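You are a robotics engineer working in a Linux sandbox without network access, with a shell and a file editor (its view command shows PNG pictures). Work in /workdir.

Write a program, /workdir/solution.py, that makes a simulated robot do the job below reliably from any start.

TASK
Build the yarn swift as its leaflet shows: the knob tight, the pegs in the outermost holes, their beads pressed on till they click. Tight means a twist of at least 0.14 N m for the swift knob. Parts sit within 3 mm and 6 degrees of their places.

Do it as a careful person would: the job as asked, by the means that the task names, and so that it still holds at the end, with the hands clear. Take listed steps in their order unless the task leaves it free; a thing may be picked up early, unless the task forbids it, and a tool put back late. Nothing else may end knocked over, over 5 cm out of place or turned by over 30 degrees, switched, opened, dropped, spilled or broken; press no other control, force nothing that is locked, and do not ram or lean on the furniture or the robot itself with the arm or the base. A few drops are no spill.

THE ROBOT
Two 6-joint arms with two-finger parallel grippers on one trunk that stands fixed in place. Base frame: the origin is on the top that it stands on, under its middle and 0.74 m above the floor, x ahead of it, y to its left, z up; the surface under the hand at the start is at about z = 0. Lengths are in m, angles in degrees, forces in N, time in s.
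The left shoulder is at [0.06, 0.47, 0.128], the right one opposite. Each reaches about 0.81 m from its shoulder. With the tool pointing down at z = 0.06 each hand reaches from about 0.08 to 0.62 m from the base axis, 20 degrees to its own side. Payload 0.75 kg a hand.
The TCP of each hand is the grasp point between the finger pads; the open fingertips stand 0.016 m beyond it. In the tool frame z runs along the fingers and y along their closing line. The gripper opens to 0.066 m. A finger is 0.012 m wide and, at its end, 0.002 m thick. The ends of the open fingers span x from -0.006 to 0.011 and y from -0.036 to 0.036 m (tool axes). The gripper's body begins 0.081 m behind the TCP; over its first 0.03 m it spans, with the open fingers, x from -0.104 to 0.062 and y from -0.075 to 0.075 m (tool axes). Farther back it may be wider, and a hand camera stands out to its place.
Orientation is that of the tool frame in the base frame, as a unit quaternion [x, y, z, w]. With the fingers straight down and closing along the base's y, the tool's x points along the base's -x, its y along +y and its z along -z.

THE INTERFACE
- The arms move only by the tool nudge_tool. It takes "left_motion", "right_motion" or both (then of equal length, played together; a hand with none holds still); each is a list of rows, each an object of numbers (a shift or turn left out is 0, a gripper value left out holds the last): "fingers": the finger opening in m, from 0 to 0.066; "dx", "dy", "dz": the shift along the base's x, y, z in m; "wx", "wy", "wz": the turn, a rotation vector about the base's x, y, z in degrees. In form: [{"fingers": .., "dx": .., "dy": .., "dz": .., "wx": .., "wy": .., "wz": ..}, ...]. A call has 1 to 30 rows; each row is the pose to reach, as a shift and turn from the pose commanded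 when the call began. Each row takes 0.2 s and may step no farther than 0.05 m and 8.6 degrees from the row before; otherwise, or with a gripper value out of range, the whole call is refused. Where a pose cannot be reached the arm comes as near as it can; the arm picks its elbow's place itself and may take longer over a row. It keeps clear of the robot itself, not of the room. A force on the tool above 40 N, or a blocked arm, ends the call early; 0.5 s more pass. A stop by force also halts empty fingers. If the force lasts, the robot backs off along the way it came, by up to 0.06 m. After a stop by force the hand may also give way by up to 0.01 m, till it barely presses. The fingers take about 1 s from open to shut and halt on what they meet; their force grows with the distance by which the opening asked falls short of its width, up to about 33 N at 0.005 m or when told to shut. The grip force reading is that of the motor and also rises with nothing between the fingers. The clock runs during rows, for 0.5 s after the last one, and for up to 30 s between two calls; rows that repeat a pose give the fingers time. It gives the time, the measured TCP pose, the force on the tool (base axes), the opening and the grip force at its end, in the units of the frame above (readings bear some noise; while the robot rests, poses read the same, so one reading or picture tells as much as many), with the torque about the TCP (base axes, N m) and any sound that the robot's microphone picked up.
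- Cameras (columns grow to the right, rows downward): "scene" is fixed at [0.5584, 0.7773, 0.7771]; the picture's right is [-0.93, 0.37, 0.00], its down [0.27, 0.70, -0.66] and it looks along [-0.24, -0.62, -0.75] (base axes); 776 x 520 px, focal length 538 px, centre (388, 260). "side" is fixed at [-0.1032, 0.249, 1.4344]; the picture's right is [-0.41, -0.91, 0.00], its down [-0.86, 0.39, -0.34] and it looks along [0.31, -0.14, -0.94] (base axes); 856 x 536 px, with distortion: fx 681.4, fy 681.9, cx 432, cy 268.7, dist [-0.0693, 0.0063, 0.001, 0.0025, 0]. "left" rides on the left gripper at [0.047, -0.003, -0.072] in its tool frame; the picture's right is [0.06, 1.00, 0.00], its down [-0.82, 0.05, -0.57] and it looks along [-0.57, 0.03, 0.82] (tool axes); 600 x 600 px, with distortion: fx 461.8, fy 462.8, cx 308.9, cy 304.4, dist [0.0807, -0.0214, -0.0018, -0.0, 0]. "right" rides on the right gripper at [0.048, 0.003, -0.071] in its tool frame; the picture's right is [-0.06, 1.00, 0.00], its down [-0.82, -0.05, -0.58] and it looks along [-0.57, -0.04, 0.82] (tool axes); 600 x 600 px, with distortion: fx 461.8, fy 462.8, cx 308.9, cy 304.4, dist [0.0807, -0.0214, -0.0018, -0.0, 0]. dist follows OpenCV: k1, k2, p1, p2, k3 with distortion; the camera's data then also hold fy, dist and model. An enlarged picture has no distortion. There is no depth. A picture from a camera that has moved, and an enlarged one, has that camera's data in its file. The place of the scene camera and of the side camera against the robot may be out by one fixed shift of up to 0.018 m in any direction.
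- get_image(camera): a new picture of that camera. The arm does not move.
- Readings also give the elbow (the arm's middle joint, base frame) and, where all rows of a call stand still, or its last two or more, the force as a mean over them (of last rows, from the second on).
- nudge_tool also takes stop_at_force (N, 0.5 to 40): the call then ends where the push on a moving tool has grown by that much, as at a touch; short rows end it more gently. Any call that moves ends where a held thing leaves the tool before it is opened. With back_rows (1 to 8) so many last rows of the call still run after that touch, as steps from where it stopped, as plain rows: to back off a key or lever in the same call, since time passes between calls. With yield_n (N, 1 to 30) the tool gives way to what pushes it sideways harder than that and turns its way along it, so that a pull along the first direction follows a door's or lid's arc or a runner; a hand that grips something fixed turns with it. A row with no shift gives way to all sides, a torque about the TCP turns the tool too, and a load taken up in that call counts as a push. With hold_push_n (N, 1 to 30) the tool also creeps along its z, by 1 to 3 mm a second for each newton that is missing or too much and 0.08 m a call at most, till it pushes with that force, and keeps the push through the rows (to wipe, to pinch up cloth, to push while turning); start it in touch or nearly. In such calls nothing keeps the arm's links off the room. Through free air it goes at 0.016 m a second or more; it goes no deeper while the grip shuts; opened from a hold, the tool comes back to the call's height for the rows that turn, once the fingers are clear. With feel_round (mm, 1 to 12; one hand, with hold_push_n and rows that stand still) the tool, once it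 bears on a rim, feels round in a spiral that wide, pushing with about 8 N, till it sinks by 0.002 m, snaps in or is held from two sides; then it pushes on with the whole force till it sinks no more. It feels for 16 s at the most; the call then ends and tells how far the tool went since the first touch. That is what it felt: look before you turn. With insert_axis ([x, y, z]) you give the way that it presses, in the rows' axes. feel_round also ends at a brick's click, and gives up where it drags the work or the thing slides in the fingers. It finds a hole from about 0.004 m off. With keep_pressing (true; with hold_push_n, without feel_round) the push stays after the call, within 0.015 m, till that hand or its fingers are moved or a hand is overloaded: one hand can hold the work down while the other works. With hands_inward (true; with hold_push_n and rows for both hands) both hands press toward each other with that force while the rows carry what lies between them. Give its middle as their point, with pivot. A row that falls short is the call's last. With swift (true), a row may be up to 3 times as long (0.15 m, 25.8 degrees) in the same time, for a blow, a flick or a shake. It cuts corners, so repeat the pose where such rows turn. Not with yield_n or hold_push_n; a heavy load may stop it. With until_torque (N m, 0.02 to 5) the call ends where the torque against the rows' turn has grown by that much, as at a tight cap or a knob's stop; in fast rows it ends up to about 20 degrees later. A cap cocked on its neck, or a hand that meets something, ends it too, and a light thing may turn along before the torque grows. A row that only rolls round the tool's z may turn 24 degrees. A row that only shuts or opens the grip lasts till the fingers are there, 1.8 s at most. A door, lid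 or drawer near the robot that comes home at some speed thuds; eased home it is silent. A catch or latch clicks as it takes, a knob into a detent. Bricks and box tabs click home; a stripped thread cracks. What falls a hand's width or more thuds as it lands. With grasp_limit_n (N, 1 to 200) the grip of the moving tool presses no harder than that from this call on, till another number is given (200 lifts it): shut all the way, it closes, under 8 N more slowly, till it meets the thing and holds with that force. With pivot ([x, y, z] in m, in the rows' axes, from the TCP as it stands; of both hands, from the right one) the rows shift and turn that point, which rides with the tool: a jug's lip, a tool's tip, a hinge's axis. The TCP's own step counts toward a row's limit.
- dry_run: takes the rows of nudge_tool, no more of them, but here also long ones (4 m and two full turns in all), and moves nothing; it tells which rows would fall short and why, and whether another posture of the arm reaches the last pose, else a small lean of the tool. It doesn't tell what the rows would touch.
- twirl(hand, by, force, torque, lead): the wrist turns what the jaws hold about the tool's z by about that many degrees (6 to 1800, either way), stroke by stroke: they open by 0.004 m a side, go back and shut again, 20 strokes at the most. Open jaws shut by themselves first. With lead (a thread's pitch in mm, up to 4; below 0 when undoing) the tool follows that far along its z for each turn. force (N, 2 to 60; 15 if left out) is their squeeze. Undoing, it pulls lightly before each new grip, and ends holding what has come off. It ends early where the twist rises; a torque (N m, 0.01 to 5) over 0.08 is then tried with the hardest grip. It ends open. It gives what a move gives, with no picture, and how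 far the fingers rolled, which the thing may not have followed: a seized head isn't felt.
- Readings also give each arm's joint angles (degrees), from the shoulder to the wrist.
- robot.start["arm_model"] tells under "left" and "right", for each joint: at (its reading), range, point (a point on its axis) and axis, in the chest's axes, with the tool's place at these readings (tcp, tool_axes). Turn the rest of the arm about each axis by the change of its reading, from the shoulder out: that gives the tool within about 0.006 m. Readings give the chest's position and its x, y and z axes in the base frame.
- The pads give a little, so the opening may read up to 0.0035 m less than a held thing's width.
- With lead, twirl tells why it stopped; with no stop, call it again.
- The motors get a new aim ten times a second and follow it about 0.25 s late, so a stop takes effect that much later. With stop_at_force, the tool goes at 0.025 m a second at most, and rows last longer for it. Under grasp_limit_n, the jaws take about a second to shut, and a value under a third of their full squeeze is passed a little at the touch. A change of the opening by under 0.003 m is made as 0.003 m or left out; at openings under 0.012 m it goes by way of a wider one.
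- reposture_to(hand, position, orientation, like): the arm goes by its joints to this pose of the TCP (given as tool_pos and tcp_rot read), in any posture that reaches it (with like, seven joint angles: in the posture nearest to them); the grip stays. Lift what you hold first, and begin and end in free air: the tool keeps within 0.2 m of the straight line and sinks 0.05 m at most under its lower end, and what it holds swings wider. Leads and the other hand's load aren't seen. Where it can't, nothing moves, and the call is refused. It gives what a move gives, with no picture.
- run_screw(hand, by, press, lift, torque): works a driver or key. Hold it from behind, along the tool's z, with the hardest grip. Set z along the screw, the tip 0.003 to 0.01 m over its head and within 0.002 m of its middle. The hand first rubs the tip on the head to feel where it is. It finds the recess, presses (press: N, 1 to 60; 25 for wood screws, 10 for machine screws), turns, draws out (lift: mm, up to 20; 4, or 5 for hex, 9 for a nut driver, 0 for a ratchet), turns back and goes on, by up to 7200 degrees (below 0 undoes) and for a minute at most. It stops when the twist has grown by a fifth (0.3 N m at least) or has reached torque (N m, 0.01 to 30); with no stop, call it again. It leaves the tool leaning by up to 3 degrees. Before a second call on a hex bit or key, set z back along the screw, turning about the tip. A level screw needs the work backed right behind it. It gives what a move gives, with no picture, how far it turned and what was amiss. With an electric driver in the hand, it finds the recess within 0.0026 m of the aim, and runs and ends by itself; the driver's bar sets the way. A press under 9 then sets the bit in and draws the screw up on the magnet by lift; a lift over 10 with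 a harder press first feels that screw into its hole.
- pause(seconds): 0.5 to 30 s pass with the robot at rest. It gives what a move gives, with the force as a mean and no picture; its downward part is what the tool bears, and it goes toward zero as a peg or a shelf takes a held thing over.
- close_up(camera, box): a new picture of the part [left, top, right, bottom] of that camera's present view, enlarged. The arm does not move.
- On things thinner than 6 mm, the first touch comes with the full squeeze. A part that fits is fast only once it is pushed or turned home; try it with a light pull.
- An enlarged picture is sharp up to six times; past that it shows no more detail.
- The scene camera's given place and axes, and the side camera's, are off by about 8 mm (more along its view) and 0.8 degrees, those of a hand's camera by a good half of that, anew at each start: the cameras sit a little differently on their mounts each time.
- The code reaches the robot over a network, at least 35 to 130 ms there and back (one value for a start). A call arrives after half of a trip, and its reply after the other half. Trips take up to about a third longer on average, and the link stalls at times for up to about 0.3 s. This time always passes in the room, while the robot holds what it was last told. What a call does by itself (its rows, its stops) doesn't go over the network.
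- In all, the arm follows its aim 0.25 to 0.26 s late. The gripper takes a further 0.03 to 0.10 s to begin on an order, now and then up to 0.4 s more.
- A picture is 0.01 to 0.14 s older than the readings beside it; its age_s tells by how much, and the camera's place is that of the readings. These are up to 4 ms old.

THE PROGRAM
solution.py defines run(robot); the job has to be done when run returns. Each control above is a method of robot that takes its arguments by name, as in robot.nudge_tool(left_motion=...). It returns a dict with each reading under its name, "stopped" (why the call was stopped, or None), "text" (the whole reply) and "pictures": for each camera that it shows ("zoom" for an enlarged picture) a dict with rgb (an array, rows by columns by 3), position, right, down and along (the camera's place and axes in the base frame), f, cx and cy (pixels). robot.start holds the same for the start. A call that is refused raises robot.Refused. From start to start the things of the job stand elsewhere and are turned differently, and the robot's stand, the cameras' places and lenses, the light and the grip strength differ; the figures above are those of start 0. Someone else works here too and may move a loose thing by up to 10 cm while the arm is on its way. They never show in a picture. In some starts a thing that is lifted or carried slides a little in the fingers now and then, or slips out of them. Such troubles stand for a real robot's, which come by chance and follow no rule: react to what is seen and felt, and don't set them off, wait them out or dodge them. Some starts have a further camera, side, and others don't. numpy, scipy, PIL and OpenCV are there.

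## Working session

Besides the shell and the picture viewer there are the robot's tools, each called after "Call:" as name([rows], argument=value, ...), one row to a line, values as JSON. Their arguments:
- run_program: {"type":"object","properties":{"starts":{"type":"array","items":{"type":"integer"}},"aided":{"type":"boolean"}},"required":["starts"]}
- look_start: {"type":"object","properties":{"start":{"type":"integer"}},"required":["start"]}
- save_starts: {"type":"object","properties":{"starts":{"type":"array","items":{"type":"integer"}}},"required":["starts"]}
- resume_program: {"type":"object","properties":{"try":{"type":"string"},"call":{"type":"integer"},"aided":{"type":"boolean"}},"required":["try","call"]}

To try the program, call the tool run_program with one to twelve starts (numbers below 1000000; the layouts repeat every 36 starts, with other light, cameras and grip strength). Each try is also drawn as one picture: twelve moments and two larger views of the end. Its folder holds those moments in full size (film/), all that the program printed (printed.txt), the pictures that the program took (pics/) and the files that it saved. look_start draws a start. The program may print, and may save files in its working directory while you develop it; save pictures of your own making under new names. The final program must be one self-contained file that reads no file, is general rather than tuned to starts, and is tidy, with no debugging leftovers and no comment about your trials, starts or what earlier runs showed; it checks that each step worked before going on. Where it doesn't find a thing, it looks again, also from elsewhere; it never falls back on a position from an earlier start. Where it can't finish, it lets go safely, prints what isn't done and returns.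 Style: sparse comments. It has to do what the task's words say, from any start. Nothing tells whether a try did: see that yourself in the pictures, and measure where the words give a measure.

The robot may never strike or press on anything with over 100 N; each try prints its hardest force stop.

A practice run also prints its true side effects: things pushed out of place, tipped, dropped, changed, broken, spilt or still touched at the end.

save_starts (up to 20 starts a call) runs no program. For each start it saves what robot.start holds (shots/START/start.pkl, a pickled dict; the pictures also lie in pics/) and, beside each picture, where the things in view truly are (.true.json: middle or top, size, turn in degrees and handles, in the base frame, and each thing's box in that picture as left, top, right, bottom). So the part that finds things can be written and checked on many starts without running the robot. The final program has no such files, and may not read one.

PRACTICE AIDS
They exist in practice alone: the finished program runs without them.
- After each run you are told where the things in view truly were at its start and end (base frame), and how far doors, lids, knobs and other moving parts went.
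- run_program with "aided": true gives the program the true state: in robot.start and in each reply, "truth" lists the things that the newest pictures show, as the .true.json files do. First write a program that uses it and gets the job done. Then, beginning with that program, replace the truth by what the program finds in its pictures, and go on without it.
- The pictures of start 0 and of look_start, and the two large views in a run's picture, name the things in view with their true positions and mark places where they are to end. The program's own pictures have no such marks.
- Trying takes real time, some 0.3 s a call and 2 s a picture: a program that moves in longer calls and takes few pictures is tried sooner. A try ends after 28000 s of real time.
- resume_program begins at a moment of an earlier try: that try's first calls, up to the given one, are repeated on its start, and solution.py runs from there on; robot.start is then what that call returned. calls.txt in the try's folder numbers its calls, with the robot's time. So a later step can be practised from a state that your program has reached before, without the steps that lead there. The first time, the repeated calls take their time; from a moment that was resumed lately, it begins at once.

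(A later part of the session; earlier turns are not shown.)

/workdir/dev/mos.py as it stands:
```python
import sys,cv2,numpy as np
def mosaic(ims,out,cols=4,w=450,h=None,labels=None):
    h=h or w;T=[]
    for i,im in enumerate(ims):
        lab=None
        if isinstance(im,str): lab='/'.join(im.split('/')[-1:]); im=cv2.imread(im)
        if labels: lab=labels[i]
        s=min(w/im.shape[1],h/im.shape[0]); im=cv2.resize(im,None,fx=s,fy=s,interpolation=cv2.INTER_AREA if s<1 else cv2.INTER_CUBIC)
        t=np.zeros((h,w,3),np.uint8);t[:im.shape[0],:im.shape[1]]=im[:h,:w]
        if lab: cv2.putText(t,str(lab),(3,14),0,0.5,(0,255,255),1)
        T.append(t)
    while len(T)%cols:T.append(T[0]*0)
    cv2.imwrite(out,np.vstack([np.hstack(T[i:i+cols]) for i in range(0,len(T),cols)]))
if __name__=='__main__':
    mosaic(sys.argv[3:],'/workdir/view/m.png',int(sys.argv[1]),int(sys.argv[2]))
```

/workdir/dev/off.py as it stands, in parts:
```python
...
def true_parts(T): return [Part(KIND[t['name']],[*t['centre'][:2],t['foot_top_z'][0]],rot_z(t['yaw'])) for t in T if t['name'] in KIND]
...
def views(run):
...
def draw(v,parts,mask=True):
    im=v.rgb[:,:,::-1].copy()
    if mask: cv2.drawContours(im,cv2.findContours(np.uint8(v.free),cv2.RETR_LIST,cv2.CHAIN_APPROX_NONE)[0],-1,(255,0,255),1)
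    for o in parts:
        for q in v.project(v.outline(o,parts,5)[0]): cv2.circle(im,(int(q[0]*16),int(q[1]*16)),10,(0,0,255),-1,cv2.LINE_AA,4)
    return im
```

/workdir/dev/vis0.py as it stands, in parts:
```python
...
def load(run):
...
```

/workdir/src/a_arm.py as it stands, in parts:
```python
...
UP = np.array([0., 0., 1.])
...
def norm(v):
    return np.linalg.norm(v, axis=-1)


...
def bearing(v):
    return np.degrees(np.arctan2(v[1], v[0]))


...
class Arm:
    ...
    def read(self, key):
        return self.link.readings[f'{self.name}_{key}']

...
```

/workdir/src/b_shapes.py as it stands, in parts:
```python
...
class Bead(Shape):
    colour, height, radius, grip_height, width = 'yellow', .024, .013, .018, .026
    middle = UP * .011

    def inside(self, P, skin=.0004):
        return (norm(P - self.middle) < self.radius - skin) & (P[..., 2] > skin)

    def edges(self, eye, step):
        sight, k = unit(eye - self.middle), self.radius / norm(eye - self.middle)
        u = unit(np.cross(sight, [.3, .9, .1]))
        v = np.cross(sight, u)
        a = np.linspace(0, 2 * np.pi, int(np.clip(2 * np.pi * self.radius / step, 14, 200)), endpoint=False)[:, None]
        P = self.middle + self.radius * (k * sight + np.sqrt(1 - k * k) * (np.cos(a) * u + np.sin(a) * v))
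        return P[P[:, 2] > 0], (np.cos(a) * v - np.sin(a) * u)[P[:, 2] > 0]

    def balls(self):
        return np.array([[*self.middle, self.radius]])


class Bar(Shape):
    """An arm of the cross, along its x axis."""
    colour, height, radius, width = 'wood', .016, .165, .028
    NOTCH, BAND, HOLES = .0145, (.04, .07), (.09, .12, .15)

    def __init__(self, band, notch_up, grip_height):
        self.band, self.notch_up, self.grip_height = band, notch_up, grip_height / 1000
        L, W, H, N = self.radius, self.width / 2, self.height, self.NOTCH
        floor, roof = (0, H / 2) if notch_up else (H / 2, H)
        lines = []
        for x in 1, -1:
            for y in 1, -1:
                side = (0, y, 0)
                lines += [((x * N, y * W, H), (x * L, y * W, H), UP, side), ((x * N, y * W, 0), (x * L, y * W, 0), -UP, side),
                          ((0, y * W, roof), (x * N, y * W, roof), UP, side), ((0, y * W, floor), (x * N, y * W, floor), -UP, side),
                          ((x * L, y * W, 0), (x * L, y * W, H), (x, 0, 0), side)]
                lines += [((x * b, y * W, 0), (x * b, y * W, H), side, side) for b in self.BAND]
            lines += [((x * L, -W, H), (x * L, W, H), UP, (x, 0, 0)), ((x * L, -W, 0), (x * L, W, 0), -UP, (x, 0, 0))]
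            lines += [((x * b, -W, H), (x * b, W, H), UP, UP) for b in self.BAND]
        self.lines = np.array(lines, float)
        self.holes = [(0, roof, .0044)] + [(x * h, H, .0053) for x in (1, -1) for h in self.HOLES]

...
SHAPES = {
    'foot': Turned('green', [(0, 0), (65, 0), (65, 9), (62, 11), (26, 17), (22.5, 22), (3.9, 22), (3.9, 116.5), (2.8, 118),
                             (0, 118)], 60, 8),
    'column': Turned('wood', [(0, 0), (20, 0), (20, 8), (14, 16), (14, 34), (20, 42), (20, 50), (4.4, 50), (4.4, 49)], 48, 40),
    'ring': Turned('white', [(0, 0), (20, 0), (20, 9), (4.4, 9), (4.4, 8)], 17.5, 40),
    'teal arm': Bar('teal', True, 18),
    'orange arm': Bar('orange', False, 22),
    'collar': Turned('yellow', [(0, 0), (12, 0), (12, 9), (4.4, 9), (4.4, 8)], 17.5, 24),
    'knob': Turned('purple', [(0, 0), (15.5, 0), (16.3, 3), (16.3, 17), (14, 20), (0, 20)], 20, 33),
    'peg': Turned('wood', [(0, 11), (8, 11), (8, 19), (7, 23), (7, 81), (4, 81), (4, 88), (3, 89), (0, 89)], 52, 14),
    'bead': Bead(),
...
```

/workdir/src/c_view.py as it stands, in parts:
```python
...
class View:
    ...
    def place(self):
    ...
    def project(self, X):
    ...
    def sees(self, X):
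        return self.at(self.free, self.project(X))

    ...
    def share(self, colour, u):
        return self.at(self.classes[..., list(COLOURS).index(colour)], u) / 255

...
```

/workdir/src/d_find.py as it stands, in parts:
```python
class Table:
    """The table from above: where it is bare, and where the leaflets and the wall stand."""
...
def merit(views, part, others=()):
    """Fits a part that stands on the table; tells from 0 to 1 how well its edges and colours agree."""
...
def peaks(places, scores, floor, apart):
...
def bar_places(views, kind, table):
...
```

View /workdir/start0/pics/000_scene.png

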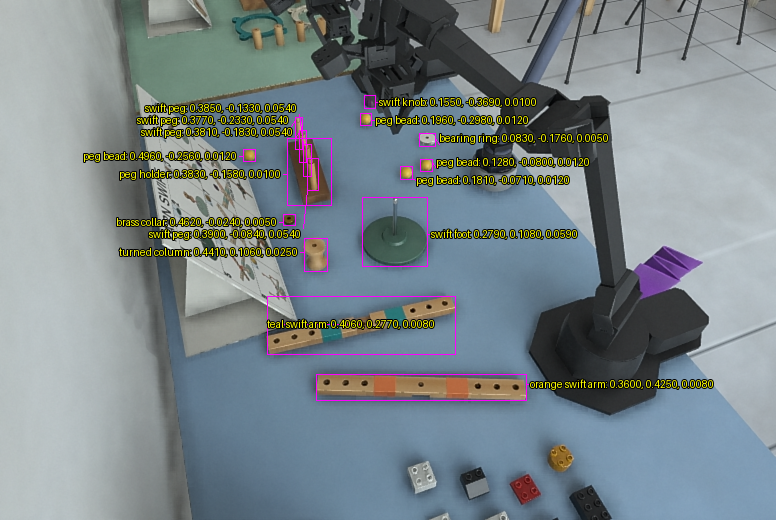

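```bash
cd /workdir/dev && python3 - <<'E'
import re
s=open('../src/b_shapes.py').read()
s=s.replace("NOTCH, BAND, HOLES = .0145, (.04, .07), (.09, .12, .15)","NOTCH, BAND, HOLES = .0142, (.0404, .0745), (.09, .12, .15)")
s=s.replace("self.holes = [(0, roof, .0044)] + [(x * h, H, .0053) for x in (1, -1) for h in self.HOLES]","self.holes = [(0, roof, .00415)] + [(x * h, H - .0003, .00505) for x in (1, -1) for h in self.HOLES]")
s=s.replace("[(0, 0), (65, 0), (65, 9), (62, 11), (26, 17), (22.5, 22), (3.9, 22), (3.9, 116.5), (2.8, 118),\n                             (0, 118)]","[(0, 0), (65, 1.2), (65, 9.2), (62, 11), (26, 17), (22.8, 21.7), (3.9, 22), (3.9, 116.5),\n                             (2.8, 118), (0, 118)]")
s=s.replace("(20, 50), (4.4, 50), (4.4, 49)]","(20, 50), (4.15, 50), (4.15, 49)]")
s=s.replace("[(0, 0), (20, 0), (20, 9), (4.4, 9), (4.4, 8)]","[(0, 0), (19.8, .2), (19.9, 8.7), (4.15, 9), (4.15, 8)]")
s=s.replace("[(0, 0), (12, 0), (12, 9), (4.4, 9), (4.4, 8)]","[(0, 0), (11.6, 0), (11.9, 8.4), (4.15, 9), (4.15, 8)]")
s=s.replace("[(0, 0), (15.5, 0), (16.3, 3), (16.3, 17), (14, 20), (0, 20)]","[(0, 0), (16.2, 0), (16.8, 3), (16.8, 17), (14.3, 20), (0, 20)]")
s=s.replace("(4, 88), (3, 89), (0, 89)]","(4, 88), (3.3, 89), (0, 89)]")
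s=s.replace("'yellow', .024, .013, .018, .026","'yellow', .024, .0131, .018, .026")
open('../src/b_shapes.py','w').write(s)
E
export OMP_NUM_THREADS=1; time python3 v3.py; python3 plotlay.py > /dev/null; python3 layouts.py | head -36
```

```text
_start1 .F.F.FFFFF.FFF.FFFFF 0.30 0.34 col:.64 rin:.63,.20!,.19! tea:.46 ora: col:.54,.35! kno:.53 peg:.61,.49,.43,.31,.23! bea:.80,.71,.47,.32 t [6. 7. 2.]
_start3 .F.F.FFFFF.F.F.FFFFF 0.32 0.33 col:.70 rin:.50,.24!,.21! tea:.50 ora:.51 col:.74 kno:.43 peg:.59,.55,.43,.40 bea:.72,.67,.67,.57,.26! t [6. 8. 2.]
start10 .FF..FFFFF.FFF.FFFFF 0.33 0.35 col:.66 rin:.83,.45!,.18! tea:.44 ora:.35 col:.66,.25! kno:.59 peg:.65,.61,.61,.56,.42!,.27! bea:.82,.78,.74,.60 t [6. 6. 2.]
start11 .F.F.FFFFF.F.F.FFFFF 0.35 0.33 col:.75 rin:.93,.47!,.38! tea:.53 ora:.51 col:.89 kno:.76 peg:.74,.66,.64,.58,.25!,.24! bea:.98,.98,.93,.92 t [6. 6. 2.]
start15 .FFF.FFFFF.FFFFFFFFF 0.29 0.29 col:.73 rin:.87,.29!,.24! tea:.51 ora:.66 col:.81 kno:.54 peg:.59,.52,.51,.46 bea:.98,.95,.92,.90 t [6. 7. 2.]
start19 .F.F.FFFFF.F.F.FFFFF 0.31 0.30 col:.85 rin:.88,.19! tea:.75 ora: col:.75,.27! kno:.65 peg:.67,.66,.61,.52,.24!,.19! bea:.95,.94,.91,.90 t [6. 7. 2.]
_start2 .FF..FFFFF.FFFFFFFFF 0.30 0.28 col:.78 rin:.90,.29!,.23! tea:.59 ora:.66 col:.81,.36! kno:.70 peg:.53,.52,.43,.43,.23!,.21! bea:.96,.94,.80,.78,.19! t [6. 7. 2.]
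start22 .FFF.FFFFF.FFF.FFFFF 0.28 0.31 col:.81 rin:.87,.18! tea:.64 ora:.56 col:.72,.34!,.25! kno:.64 peg:.61,.56,.51,.45 bea:.99,.97,.93,.75 t [7. 8. 2.]
start23 .F.F.FFFFF.FFF.FFFFF 0.30 0.28 col:.69 rin:.78,.26! tea:.54 ora:.54 col:.74 kno:.55 peg:.64,.59,.56,.52,.19!,.19! bea:.97,.94,.88,.88,.29! t [6. 7. 2.]
start27 .FFFFFFFFF.FF..FFFFF 0.34 0.37 col:.77 rin:.67,.27!,.20! tea:.65 ora:.34 col:.73,.20! kno:.60 peg:.57,.55,.47,.45 bea:.92,.88,.70,.47 t [7. 8. 2.]
start35 .F.F.FFFFF.FFF.FFFFF 0.38 0.39 col:.51 rin:.78,.31! tea:.48 ora:.62 col:.83,.39!,.21! kno:.57 peg:.59,.56,.56,.54,.22!,.21! bea:.78,.76,.72,.66 t [6. 7. 2.]
_start7 .FFF.FFFFF.F.F.FFFFF 0.37 0.37 col:.82 rin:.87,.23!,.23! tea:.66 ora:.68 col:.72,.27! kno:.66 peg:.66,.65,.62,.44,.22!,.19! bea:.91,.87,.74,.74 t [6. 7. 2.]
0 foot [0.279 0.108] dL 0.42 dR 0.62 | arms dL 0.40/-6 0.30/157 | pegs dR 0.40-0.51 dF 0.22 | small dR 0.14-0.69 knob dL 0.84 x 0.08-0.50 gap 0.054
1 foot [0.252 0.006] dL 0.50 dR 0.51 | arms dL 0.41/180 0.20/-20 | pegs dR 0.37-0.44 dF 0.27 | small dR 0.15-0.56 knob dL 0.63 x 0.15-0.58 gap 0.062
2 foot [0.196 0.143] dL 0.35 dR 0.63 | arms dL 0.40/-177 0.34/-2 | pegs dR 0.40-0.45 dF 0.28 | small dR 0.24-0.70 knob dL 0.56 x 0.07-0.48 gap 0.092
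3 foot [0.406 0.052] dL 0.54 dR 0.63 | arms dL 0.43/-3 0.24/1 | pegs dR 0.38-0.46 dF 0.23 | small dR 0.26-0.51 knob dL 0.99 x 0.26-0.48 gap 0.085
4 foot [0.28  0.065] dL 0.46 dR 0.58 | arms dL 0.37/-13 0.31/-5 | pegs dR 0.44-0.53 dF 0.21 | small dR 0.23-0.66 knob dL 0.72 x 0.11-0.41 gap 0.063
5 foot [0.345 0.1  ] dL 0.47 dR 0.64 | arms dL 0.38/0 0.24/-168 | pegs dR 0.41-0.49 dF 0.23 | small dR 0.24-0.54 knob dL 0.74 x 0.16-0.39 gap 0.068
6 foot [ 0.295 -0.03 ] dL 0.55 dR 0.50 | arms dL 0.46/-6 0.28/-175 | pegs dR 0.27-0.38 dF 0.20 | small dR 0.25-0.67 knob dL 0.62 x 0.10-0.48 gap 0.090
7 foot [ 0.325 -0.061] dL 0.59 dR 0.49 | arms dL 0.40/-4 0.40/-5 | pegs dR 0.36-0.46 dF 0.17 | small dR 0.17-0.67 knob dL 0.72 x 0.03-0.37 gap 0.053
8 foot [ 0.327 -0.065] dL 0.60 dR 0.49 | arms dL 0.39/-173 0.23/-166 | pegs dR 0.39-0.43 dF 0.13 | small dR 0.20-0.61 knob dL 0.88 x 0.08-0.45 gap 0.079
9 foot [0.299 0.041] dL 0.49 dR 0.56 | arms dL 0.30/167 0.30/160 | pegs dR 0.42-0.51 dF 0.14 | small dR 0.19-0.70 knob dL 0.87 x 0.06-0.49 gap 0.076
10 foot [0.252 0.116] dL 0.40 dR 0.62 | arms dL 0.28/5 0.39/20 | pegs dR 0.54-0.64 dF 0.23 | small dR 0.15-0.71 knob dL 0.61 x 0.15-0.39 gap 0.095
11 foot [0.323 0.058] dL 0.49 dR 0.59 | arms dL 0.21/173 0.50/2 | pegs dR 0.43-0.53 dF 0.19 | small dR 0.27-0.70 knob dL 0.67 x 0.05-0.34 gap 0.077
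12 foot [0.325 0.065] dL 0.48 dR 0.60 | arms dL 0.48/-19 0.30/-8 | pegs dR 0.42-0.48 dF 0.17 | small dR 0.21-0.73 knob dL 0.79 x 0.10-0.46 gap 0.065
13 foot [ 0.274 -0.023] dL 0.54 dR 0.50 | arms dL 0.34/26 0.30/-178 | pegs dR 0.31-0.45 dF 0.22 | small dR 0.19-0.61 knob dL 1.00 x 0.09-0.55 gap 0.078
14 foot [0.379 0.124] dL 0.47 dR 0.67 | arms dL 0.31/-7 0.46/171 | pegs dR 0.42-0.55 dF 0.16 | small dR 0.26-0.55 knob dL 0.69 x 0.19-0.46 gap 0.065
15 foot [0.156 0.046] dL 0.43 dR 0.52 | arms dL 0.26/-1 0.31/174 | pegs dR 0.35-0.47 dF 0.20 | small dR 0.13-0.58 knob dL 0.88 x 0.07-0.38 gap 0.057
16 foot [0.194 0.03 ] dL 0.46 dR 0.52 | arms dL 0.37/0 0.27/8 | pegs dR 0.38-0.46 dF 0.30 | small dR 0.15-0.58 knob dL 0.59 x 0.19-0.47 gap 0.060
17 foot [0.262 0.111] dL 0.41 dR 0.62 | arms dL 0.28/15 0.26/0 | pegs dR 0.42-0.49 dF 0.19 | small dR 0.16-0.69 knob dL 0.69 x 0.09-0.38 gap 0.081
18 foot [0.41  0.042] dL 0.55 dR 0.62 | arms dL 0.32/13 0.37/-30 | pegs dR 0.44-0.53 dF 0.11 | small dR 0.19-0.60 knob dL 0.84 x 0.05-0.39 gap 0.083
19 foot [0.414 0.114] dL 0.50 dR 0.68 | arms dL 0.38/-87 0.35/7 | pegs dR 0.46-0.55 dF 0.19 | small dR 0.15-0.54 knob dL 0.72 x 0.03-0.38 gap 0.079
20 foot [ 0.269 -0.057] dL 0.57 dR 0.46 | arms dL 0.39/-10 0.21/175 | pegs dR 0.40-0.48 dF 0.15 | small dR 0.19-0.66 knob dL 0.90 x 0.23-0.44 gap 0.049
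21 foot [0.435 0.132] dL 0.50 dR 0.71 | arms dL 0.27/0 0.24/1 | pegs dR 0.36-0.49 dF 0.22 | small dR 0.21-0.71 knob dL 0.60 x 0.04-0.41 gap 0.062
22 foot [0.234 0.029] dL 0.47 dR 0.53 | arms dL 0.36/-165 0.38/172 | pegs dR 0.48-0.58 dF 0.13 | small dR 0.22-0.64 knob dL 0.76 x 0.17-0.42 gap 0.058
23 foot [0.268 0.061] dL 0.46 dR 0.57 | arms dL 0.43/0 0.40/-173 | pegs dR 0.39-0.48 dF 0.20 | small dR 0.24-0.72 knob dL 0.87 x 0.15-0.54 gap 0.086
24 foot [0.406 0.103] dL 0.50 dR 0.67 | arms dL 0.40/-2 0.38/-179 | pegs dR 0.45-0.53 dF 0.15 | small dR 0.20-0.78 knob dL 0.55 x 0.12-0.43 gap 0.097
25 foot [0.216 0.027] dL 0.47 dR 0.52 | arms dL 0.23/180 0.46/-3 | pegs dR 0.33-0.47 dF 0.23 | small dR 0.16-0.56 knob dL 0.91 x 0.11-0.47 gap 0.044
26 foot [0.195 0.07 ] dL 0.42 dR 0.56 | arms dL 0.28/-166 0.30/5 | pegs dR 0.33-0.45 dF 0.24 | small dR 0.20-0.61 knob dL 0.58 x 0.08-0.34 gap 0.065
27 foot [ 0.286 -0.161] dL 0.67 dR 0.38 | arms dL 0.48/-6 0.26/172 | pegs dR 0.35-0.40 dF 0.17 | small dR 0.18-0.53 knob dL 0.87 x 0.12-0.52 gap 0.093
28 foot [0.314 0.098] dL 0.45 dR 0.62 | arms dL 0.27/5 0.28/1 | pegs dR 0.42-0.51 dF 0.19 | small dR 0.32-0.71 knob dL 0.62 x 0.00-0.46 gap 0.086
29 foot [0.382 0.117] dL 0.48 dR 0.67 | arms dL 0.31/1 0.44/-7 | pegs dR 0.43-0.53 dF 0.19 | small dR 0.13-0.59 knob dL 0.75 x 0.14-0.43 gap 0.068
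30 foot [0.236 0.088] dL 0.42 dR 0.59 | arms dL 0.39/-3 0.39/-10 | pegs dR 0.48-0.61 dF 0.23 | small dR 0.20-0.72 knob dL 0.70 x 0.15-0.44 gap 0.070
31 foot [0.286 0.039] dL 0.49 dR 0.56 | arms dL 0.38/163 0.38/-6 | pegs dR 0.44-0.54 dF 0.19 | small dR 0.21-0.49 knob dL 0.74 x 0.07-0.36 gap 0.056
32 foot [0.322 0.075] dL 0.47 dR 0.60 | arms dL 0.43/11 0.37/12 | pegs dR 0.41-0.50 dF 0.15 | small dR 0.23-0.63 knob dL 0.58 x 0.02-0.41 gap 0.076
33 foot [0.425 0.075] dL 0.54 dR 0.66 | arms dL 0.36/-3 0.27/170 | pegs dR 0.40-0.49 dF 0.20 | small dR 0.37-0.59 knob dL 0.57 x 0.07-0.47 gap 0.049
34 foot [0.25  0.039] dL 0.47 dR 0.54 | arms dL 0.33/-170 0.26/-173 | pegs dR 0.42-0.47 dF 0.17 | small dR 0.15-0.63 knob dL 0.59 x 0.05-0.42 gap 0.071
35 foot [0.291 0.068] dL 0.46 dR 0.59 | arms dL 0.38/-175 0.47/89 | pegs dR 0.44-0.55 dF 0.18 | small dR 0.31-0.72 knob dL 0.65 x 0.12-0.48 gap 0.074
real	1m34.349s
user	2m59.885s
sys	0m5.111s
```

View /workdir/view/lay.png

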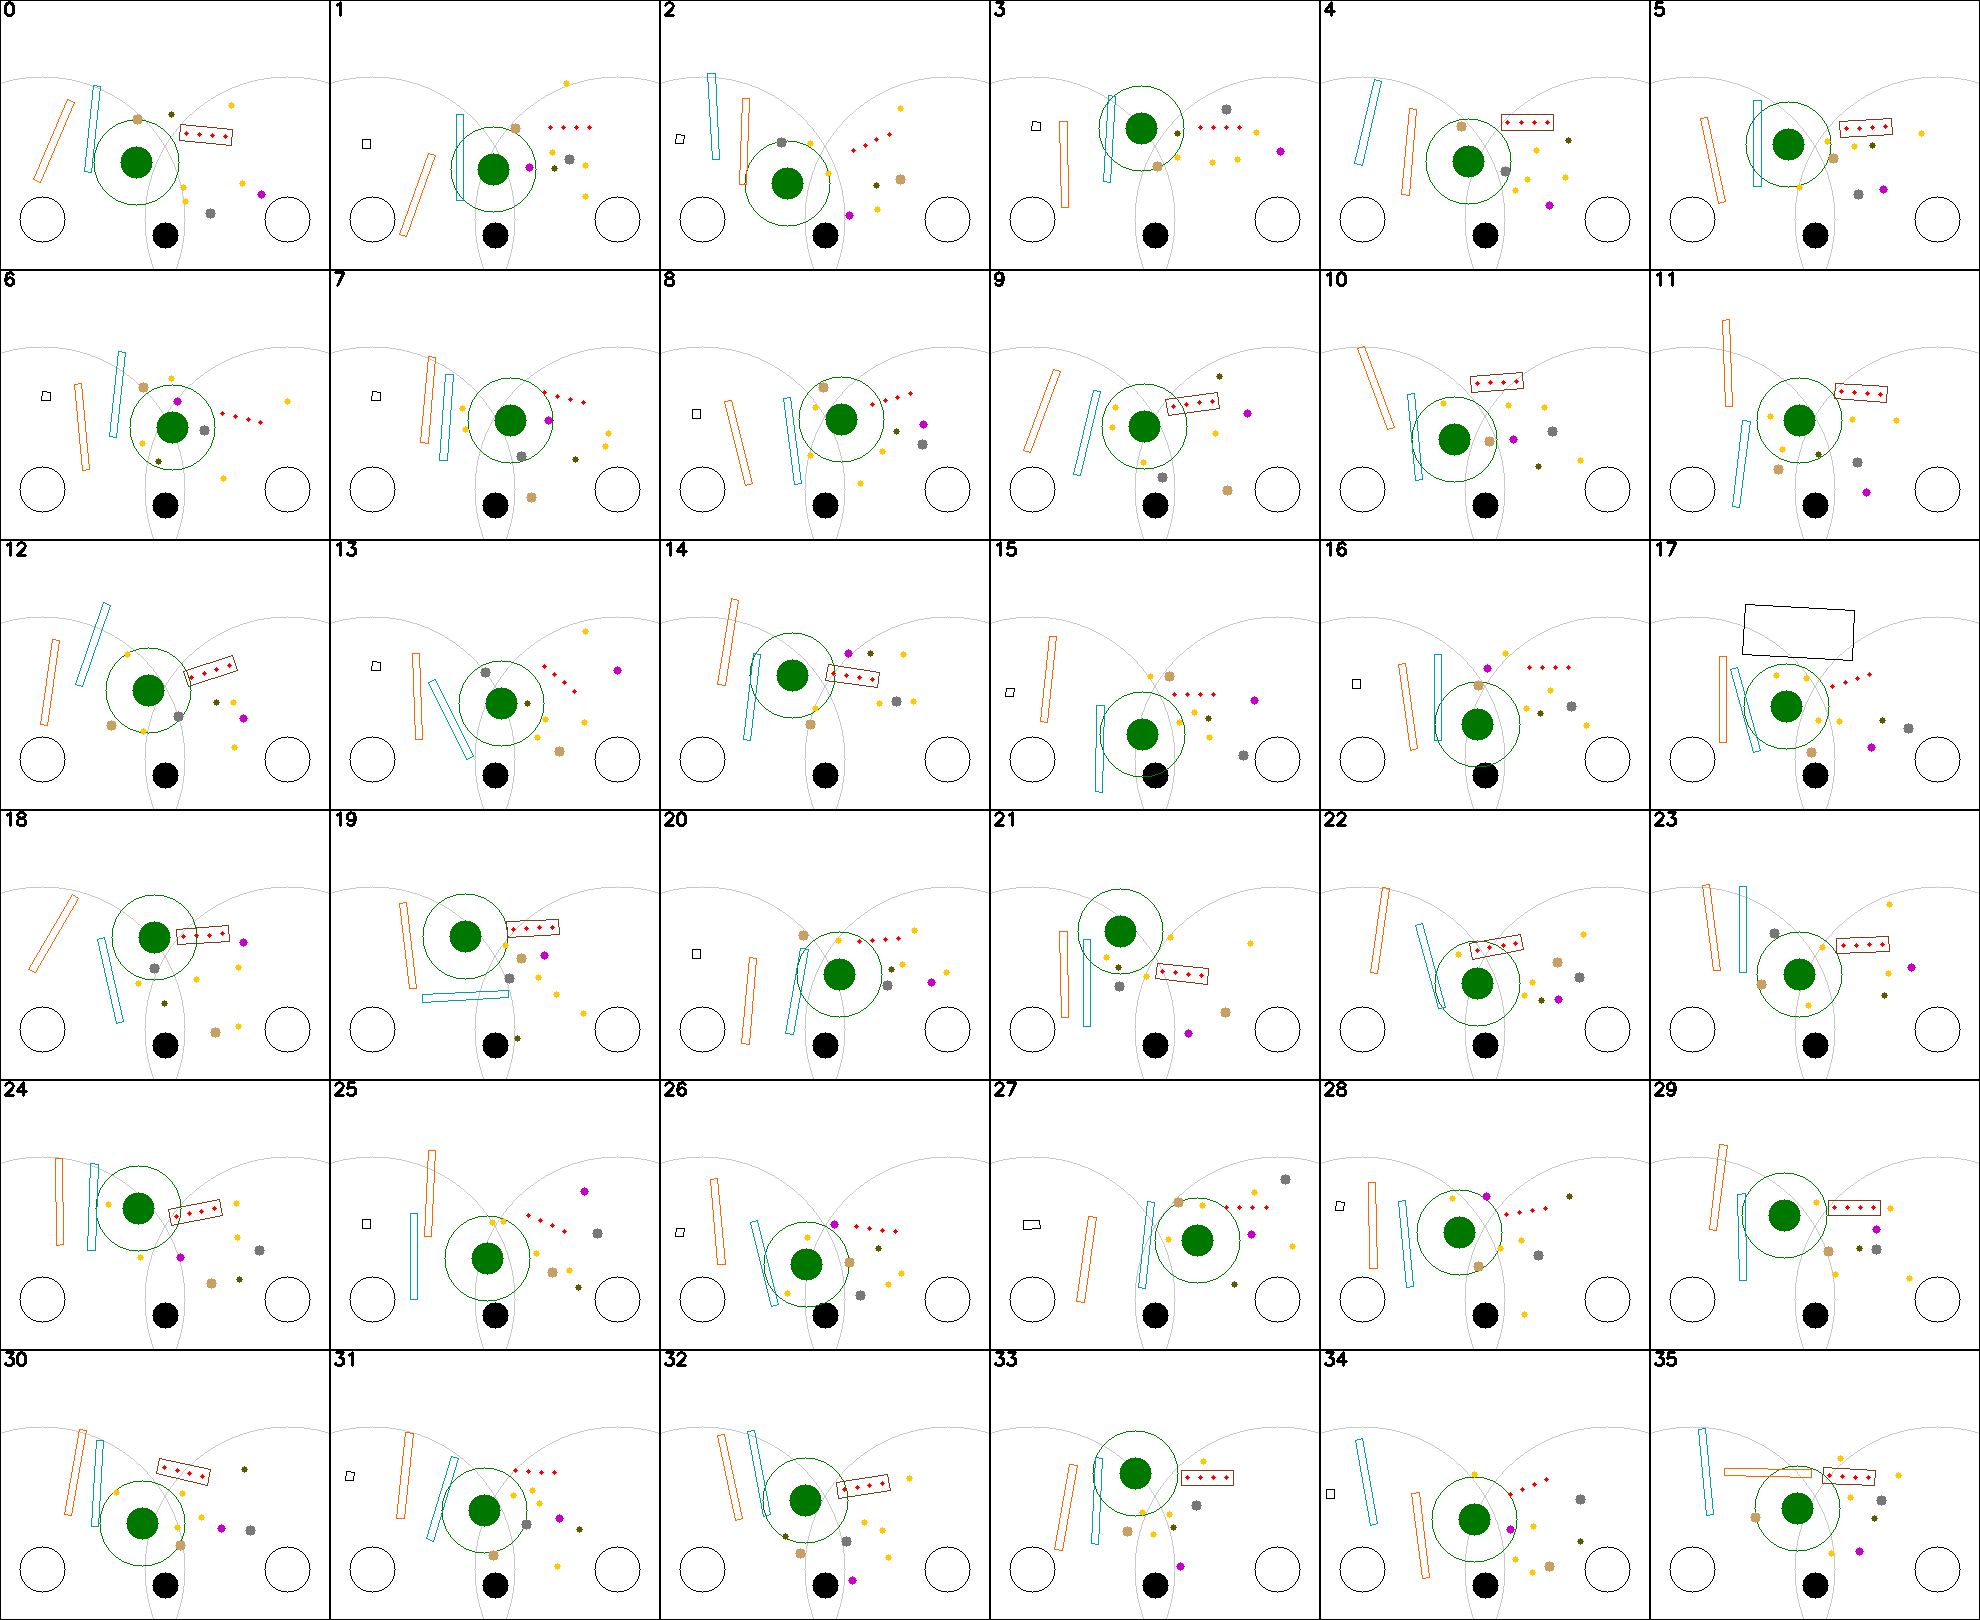

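```bash
cd /workdir/dev && cat > v7.py <<'E'
from off import *
ims=[]
for run in sorted(glob.glob('../runs/02[45]_start1')+glob.glob('../runs/02[45]_start19')):
    arms,V,T=views(run);E,P=pickle.load(open(run+'/cal3.pkl','rb'))
    for a,e in zip(arms,E):a.errors=e
    for v in V:v.place()
    tb=Table(V);O=[p for p in true_parts(T) if p.kind=='orange arm'][0];print(O.p,bearing(O.R[:,0]))
    votes=0
    for view in V:
        u=view.project(tb.cells+UP*Bar.height)
        votes=votes+view.at(view.free,u)*view.share('orange',u)*(norm(tb.cells-view.p)<.7)
    votes=cv2.blur(votes*tb.top,(5,5))
    cells=tb.cells.reshape(-1,3);i=peaks(cells,votes.ravel(),.35,.04)[:8];print(cells[i],votes.ravel()[i])
    print([(p.p,merit(V,p)) for p in bar_places(V,'orange arm',tb)],merit(V,O))
    ims.append(np.dstack([np.uint8(np.clip(votes*60,0,255))[::-1,::-1]]*3))
    for v in V:
        if v.sees(O.p) and len(ims)%4: ims.append(draw(v,[O]))
    while len(ims)%4: ims.append(ims[0])
mosaic(ims,'/workdir/view/m.png',4,450,450,['']*len(ims))
E
OMP_NUM_THREADS=1 python3 v7.py
```

```text
[0.153 0.296 0.   ] -20.0
[[0.205 0.26  0.   ]
 [0.1   0.315 0.   ]
 [0.205 0.3   0.   ]
 [0.11  0.275 0.   ]] [3.5238 2.5302 0.5222 0.4067]
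[(array([0.1509, 0.2918, 0.    ]), np.float64(0.04247866821674145)), (array([0.1552, 0.3063, 0.    ]), np.float64(0.04457721765829149))] 0.5284462262953621
[0.38  0.333 0.   ] 7.0
[[0.435 0.34  0.   ]
 [0.32  0.305 0.   ]
 [0.425 0.3   0.   ]
 [0.315 0.345 0.   ]] [5.8657 2.1139 1.0731 0.7922]
[(array([0.3766, 0.3246, 0.    ]), np.float64(0.1230690714954678)), (array([0.3757, 0.3087, 0.    ]), np.float64(0.02022410032898515)), (array([0.3748, 0.3408, 0.    ]), np.float64(0.1014372778700956)), (array([0.3726, 0.3232, 0.    ]), np.float64(0.00415036077180684))] 0.696592568690751
```

View /workdir/view/m.png

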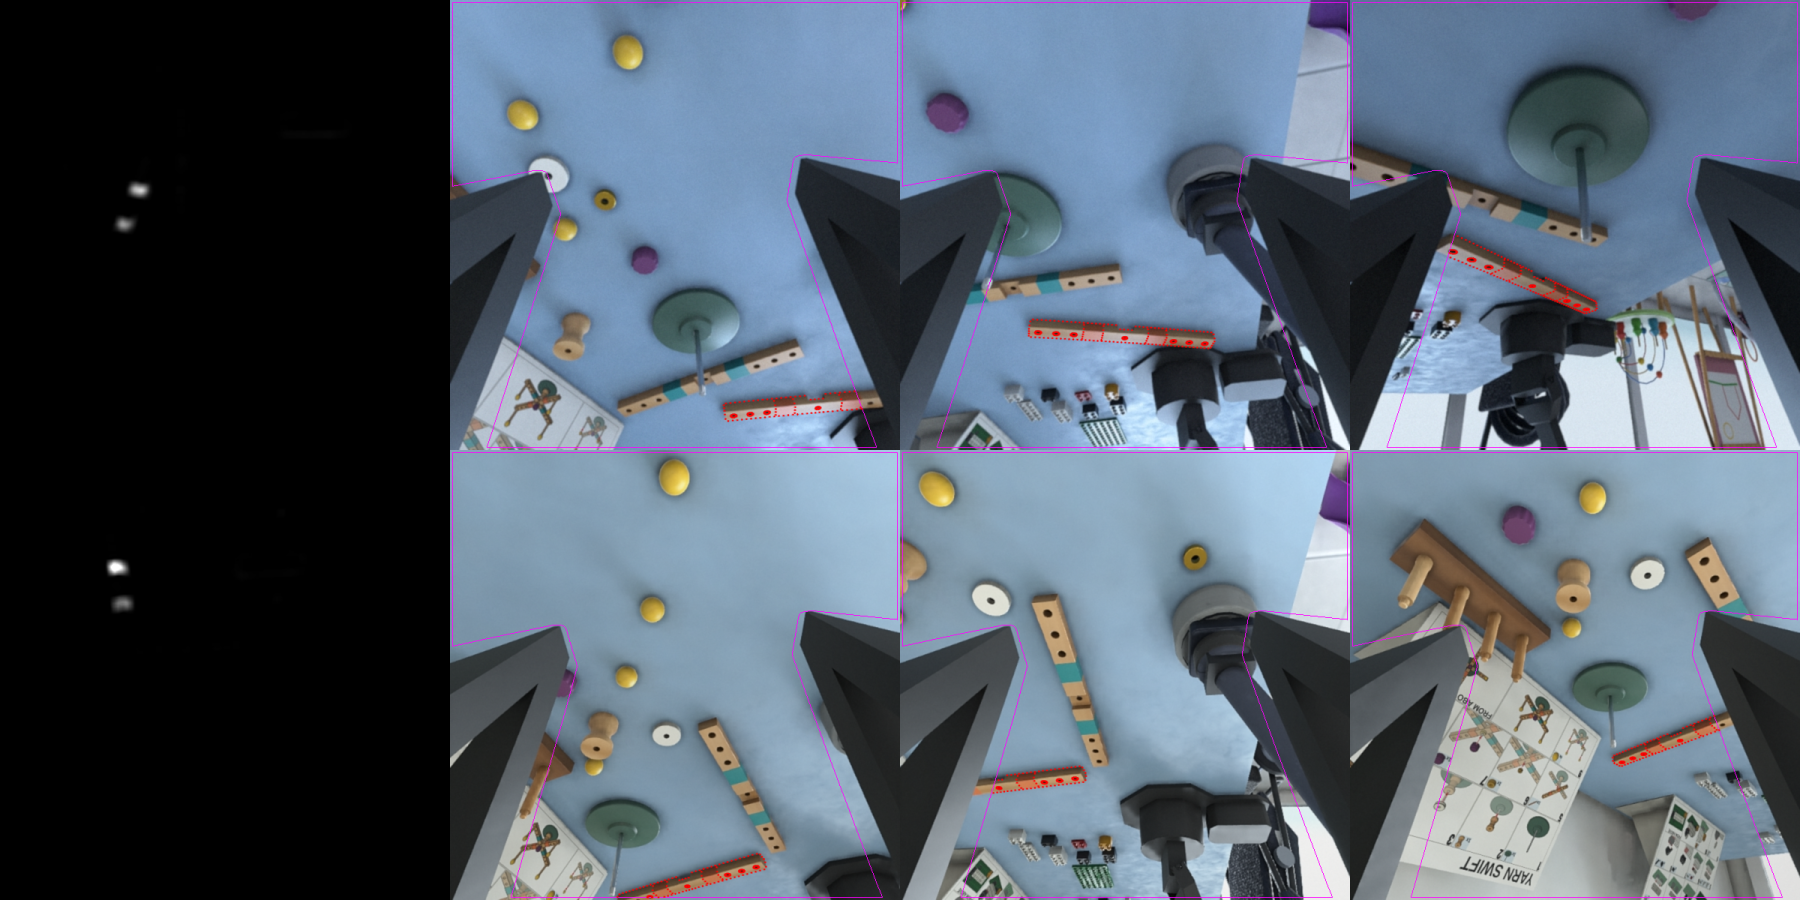

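```bash
cd /workdir/dev && cat e10.py e11.py e12.py mos.py; cat ../runs/025_start7/printed.txt | head; ls ../runs/025_start7 ../runs/025_start7/film; python3 - <<'E'
import pickle
L=pickle.load(open('../runs/025_start7/log.pkl','rb'))
print({k:v for k,v in L[5][2].items() if k not in('truth','pictures')})
print([l[2]['truth'] for l in L if 'truth' in l[2]][3][:3])
E
```

```text
def run(robot):
    b=Bot(robot);L,R=b.L,b.R;top=F+[0,0,.1176];A=R;name='swift knob'
    try:
        A.qc=pickle.loads(QC)['right'];E6=np.eye(6)[5];turned=0
        def roll(a,step=20,**kw):
            n=int(np.ceil(abs(a)/step));q=A.qc.copy();return A.play([q+E6*a*(i+1)/n for i in range(n)],**kw)
        for k in range(14):
            while A.q[5]<150:
                q0=A.q[5];r=roll(min(160-q0,110),12,until_torque=.12);turned+=A.q[5]-q0
                print(k,'%.0f q6 %.1f'%(turned,A.q[5]),(A.pose()[0]*1000).round(1),A.get('wrist_torque'),A.get('wrist_force')[2],A.get('finger_gap'),(r['stopped'] or '')[:90],r.get('heard',''))
                if r['stopped']:break
            b.pic('right','k');t=tr(b,name)
            if r['stopped']:break
            A.grip(.046);A.go([F[0]-.0002,F[1]-.0004,t['foot_top_z'][0]+.0195],orient(azi('right',F)-A.q[5]*1)if 0 else None)
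            roll(-160-A.q[5],23);A.grip(0,grasp_limit_n=18)
        print('call',b.n);tr(b,'swift foot');tr(b,'teal swift arm')
    finally: b.dump()
def run(robot):
    b=Bot(robot);L,R=b.L,b.R;A=R;name='swift knob';E6=np.eye(6)[5]
    try:
        A.qc=A.q
        def roll(a,step=20,**kw):
            n=int(np.ceil(abs(a)/step));q=A.qc.copy();return A.play([q+E6*a*(i+1)/n for i in range(n)],**kw)
        def yaws():
            b.pic('scene');print([(n[:8],b.thing(n)['yaw'],b.thing(n)['centre']) for n in('swift knob','swift foot','teal swift arm')])
        A.grip(0,grasp_limit_n=200)
        for dz in(0,.016):
            if dz:A.sink(dz)
            out=[]
            for k in range(8):
                roll(2,1);out.append('%.1f/%.2f/%.2f'%(A.q[5],A.qc[5]-A.q[5],A.get('wrist_torque')[2]))
            print('Fz',A.get('wrist_force')[2],*out);yaws()
        A.grip(.06);A.go(A.pose()[0]*[1,1,0]+[0,0,.17],orient(60));A.sync();b.pic('right','k');yaws()
        f=b.thing('swift foot');C=np.array(f['centre'])*[1,1,0];a=b.thing('teal swift arm')['yaw']+180
        A.grip(0);P=lambda a,z:C+rz(a)@[.135,0,0]+[0,0,z]
        A.go(P(a-14,.17),orient(60));A.go(P(a-14,.10),orient(60));A.say()
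        for k in range(4): A.go(P(a-8+k*6,.10),orient(60),step=.005);A.say();yaws()
        A.go(P(a,.10),orient(60));A.go(P(a,.18),orient(60));A.grip(.04);print(b.n)
    finally: b.dump()
def hole(b,a0,r=.15):
    t=b.thing('teal swift arm');a=t['yaw']+90*round((a0-t['yaw'])/90);return np.array(t['centre'])*[1,1,0]+rz(a)@[r,0,0]+[0,0,.0966],a
def run(robot):
    b=Bot(robot);L,R=b.L,b.R;A=R;name='swift peg';rng=np.random.default_rng(0)
    try:
        A.sync();L.sync()
        off,Rg=pick(R,np.array([.412,-.211,.009]),.062,.014,az=90,tag=name,up=.2)
        off=inhand(A,name,.0445);b.pic('scene');H,a=hole(b,-45)
        Ro=orient(45);T=H-Ro@off
        A.go(T+[0,0,.04],Ro,joint=True);b.pic('right','p');b.zoom('right',[200,50,400,250],'p')
        for k in range(10):
            d=np.r_[rng.normal(0,.0012,2),0];T=H+d-Ro@off
            A.go(T+[0,0,.025],Ro);A.go(T+[0,0,.006],Ro,step=.005);e0=A.point(off)-H;A.sink(e0[2]+.001);e1=A.point(off)-H;A.sink(.005);e2=A.point(off)-H
            b.pic('right','p' if k<2 else '');H2,a=hole(b,-45)
            print(k,*[(rz(-a)@e*1000).round(1) for e in(e0,e1,e2)],A.get('wrist_force')[2],a);H=H2
        A.go(H-Ro@off+[0,0,.025],Ro);off=inhand(A,name,.0445);A.go(H-Ro@off+[0,0,.006],Ro,step=.005);print(A.rub(H,off))
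        for k in range(3): A.sink(.006);print((A.point(off)-H)*1000);A.say()
        b.pic('right','p');A.grip(.03);A.go(A.pose()[0]+[0,0,.07]);b.pic('right','p');print([(t['centre'],t['tilt']) for t in b.truth if t['name']==name],b.n)
    finally: b.dump()
import sys,cv2,numpy as np
def mosaic(ims,out,cols=4,w=450,h=None,labels=None):
    h=h or w;T=[]
    for i,im in enumerate(ims):
        lab=None
        if isinstance(im,str): lab='/'.join(im.split('/')[-1:]); im=cv2.imread(im)
        if labels: lab=labels[i]
        s=min(w/im.shape[1],h/im.shape[0]); im=cv2.resize(im,None,fx=s,fy=s,interpolation=cv2.INTER_AREA if s<1 else cv2.INTER_CUBIC)
        t=np.zeros((h,w,3),np.uint8);t[:im.shape[0],:im.shape[1]]=im[:h,:w]
        if lab: cv2.putText(t,str(lab),(3,14),0,0.5,(0,255,255),1)
        T.append(t)
    while len(T)%cols:T.append(T[0]*0)
    cv2.imwrite(out,np.vstack([np.hstack(T[i:i+cols]) for i in range(0,len(T),cols)]))
if __name__=='__main__':
    mosaic(sys.argv[3:],'/workdir/view/m.png',int(sys.argv[1]),int(sys.argv[2]))
cpu 1 s, 46 calls, 20 pictures
../runs/025_start7:
cal2.pkl
cal3.pkl
calls.txt
film
film.png
log.pkl
pics
printed.txt
solution.py

../runs/025_start7/film:
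00_0s.png
01_6s.png
02_12s.png
03_17s.png
04_24s.png
05_30s.png
06_37s.png
07_42s.png
08_50s.png
09_57s.png
10_62s.png
11_66s.png
{'stopped': None, 'text': "clock: 5.6\nleft_tool_pos: [0.2555, 0.4354, 0.3009]\nleft_tcp_rot: [0.09, 0.996, -0.002, 0.001]\nleft_wrist_force: [5.9, 0.9, 4.1]\nleft_wrist_torque: [-0.07, -0.09, -0.11]\nleft_finger_gap: 0.066\nleft_gripper_force: 0.1\nleft_joint angles: [9.9, -28.5, 0.0, 102.9, 0.2, 105.5, -0.5]\nleft_elbow: [-0.0289, 0.4861, 0.4199]\nright_tool_pos: [0.2166, -0.4436, 0.3008]\nright_tcp_rot: [-0.086, 0.996, -0.001, 0.003]\nright_wrist_force: [3.4, 0.0, 5.1]\nright_wrist_torque: [0.09, -0.1, -0.02]\nright_finger_gap: 0.066\nright_gripper_force: 0.0\nright_joint angles: [9.7, -35.8, 0.0, 107.4, -0.1, 108.1, -0.3]\nright_elbow: [-0.065, -0.4912, 0.4061]\nright joints allow a turn about the tool's z of: [170.0, -170.0]\nchest position: [-0.0002, 0.0001, 0.1282]\nchest axes: [[1.0, 0.0, 0.0], [0.0, 1.0, 0.0], [0.0, 0.0, 1.0]]", 'clock': 5.6, 'left_tool_pos': [0.2555, 0.4354, 0.3009], 'left_tcp_rot': [0.09, 0.996, -0.002, 0.001], 'left_wrist_force': [5.9, 0.9, 4.1], 'left_wrist_torque': [-0.07, -0.09, -0.11], 'left_finger_gap': 0.066, 'left_gripper_force': 0.1, 'left_joint angles': [9.9, -28.5, 0.0, 102.9, 0.2, 105.5, -0.5], 'left_elbow': [-0.0289, 0.4861, 0.4199], 'right_tool_pos': [0.2166, -0.4436, 0.3008], 'right_tcp_rot': [-0.086, 0.996, -0.001, 0.003], 'right_wrist_force': [3.4, 0.0, 5.1], 'right_wrist_torque': [0.09, -0.1, -0.02], 'right_finger_gap': 0.066, 'right_gripper_force': 0.0, 'right_joint angles': [9.7, -35.8, 0.0, 107.4, -0.1, 108.1, -0.3], 'right_elbow': [-0.065, -0.4912, 0.4061], "right joints allow a turn about the tool's z of": [170.0, -170.0], 'chest position': [-0.0002, 0.0001, 0.1282], 'chest axes': [[1.0, 0.0,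 0.0], [0.0, 1.0, 0.0], [0.0, 0.0, 1.0]], 'n': 5, 'stack': ['call', 'play', 'follow', 'goq', 'run', 'run', '<module>', '_run_code', '_run_module_as_main']}
[{'name': 'swift foot', 'centre': [0.325, -0.061, 0.059], 'size': [0.13, 0.13, 0.118], 'yaw': -99.0, 'tilt': 0, 'foot_top_z': [0.0, 0.118]}, {'name': 'turned column', 'centre': [0.028, -0.139, 0.025], 'size': [0.04, 0.038, 0.05], 'yaw': -72.0, 'tilt': 0, 'foot_top_z': [0.0, 0.05]}, {'name': 'bearing ring', 'centre': [0.187, -0.101, 0.005], 'size': [0.04, 0.04, 0.009], 'yaw': 23.0, 'tilt': 0, 'foot_top_z': [0.0, 0.009]}]
```

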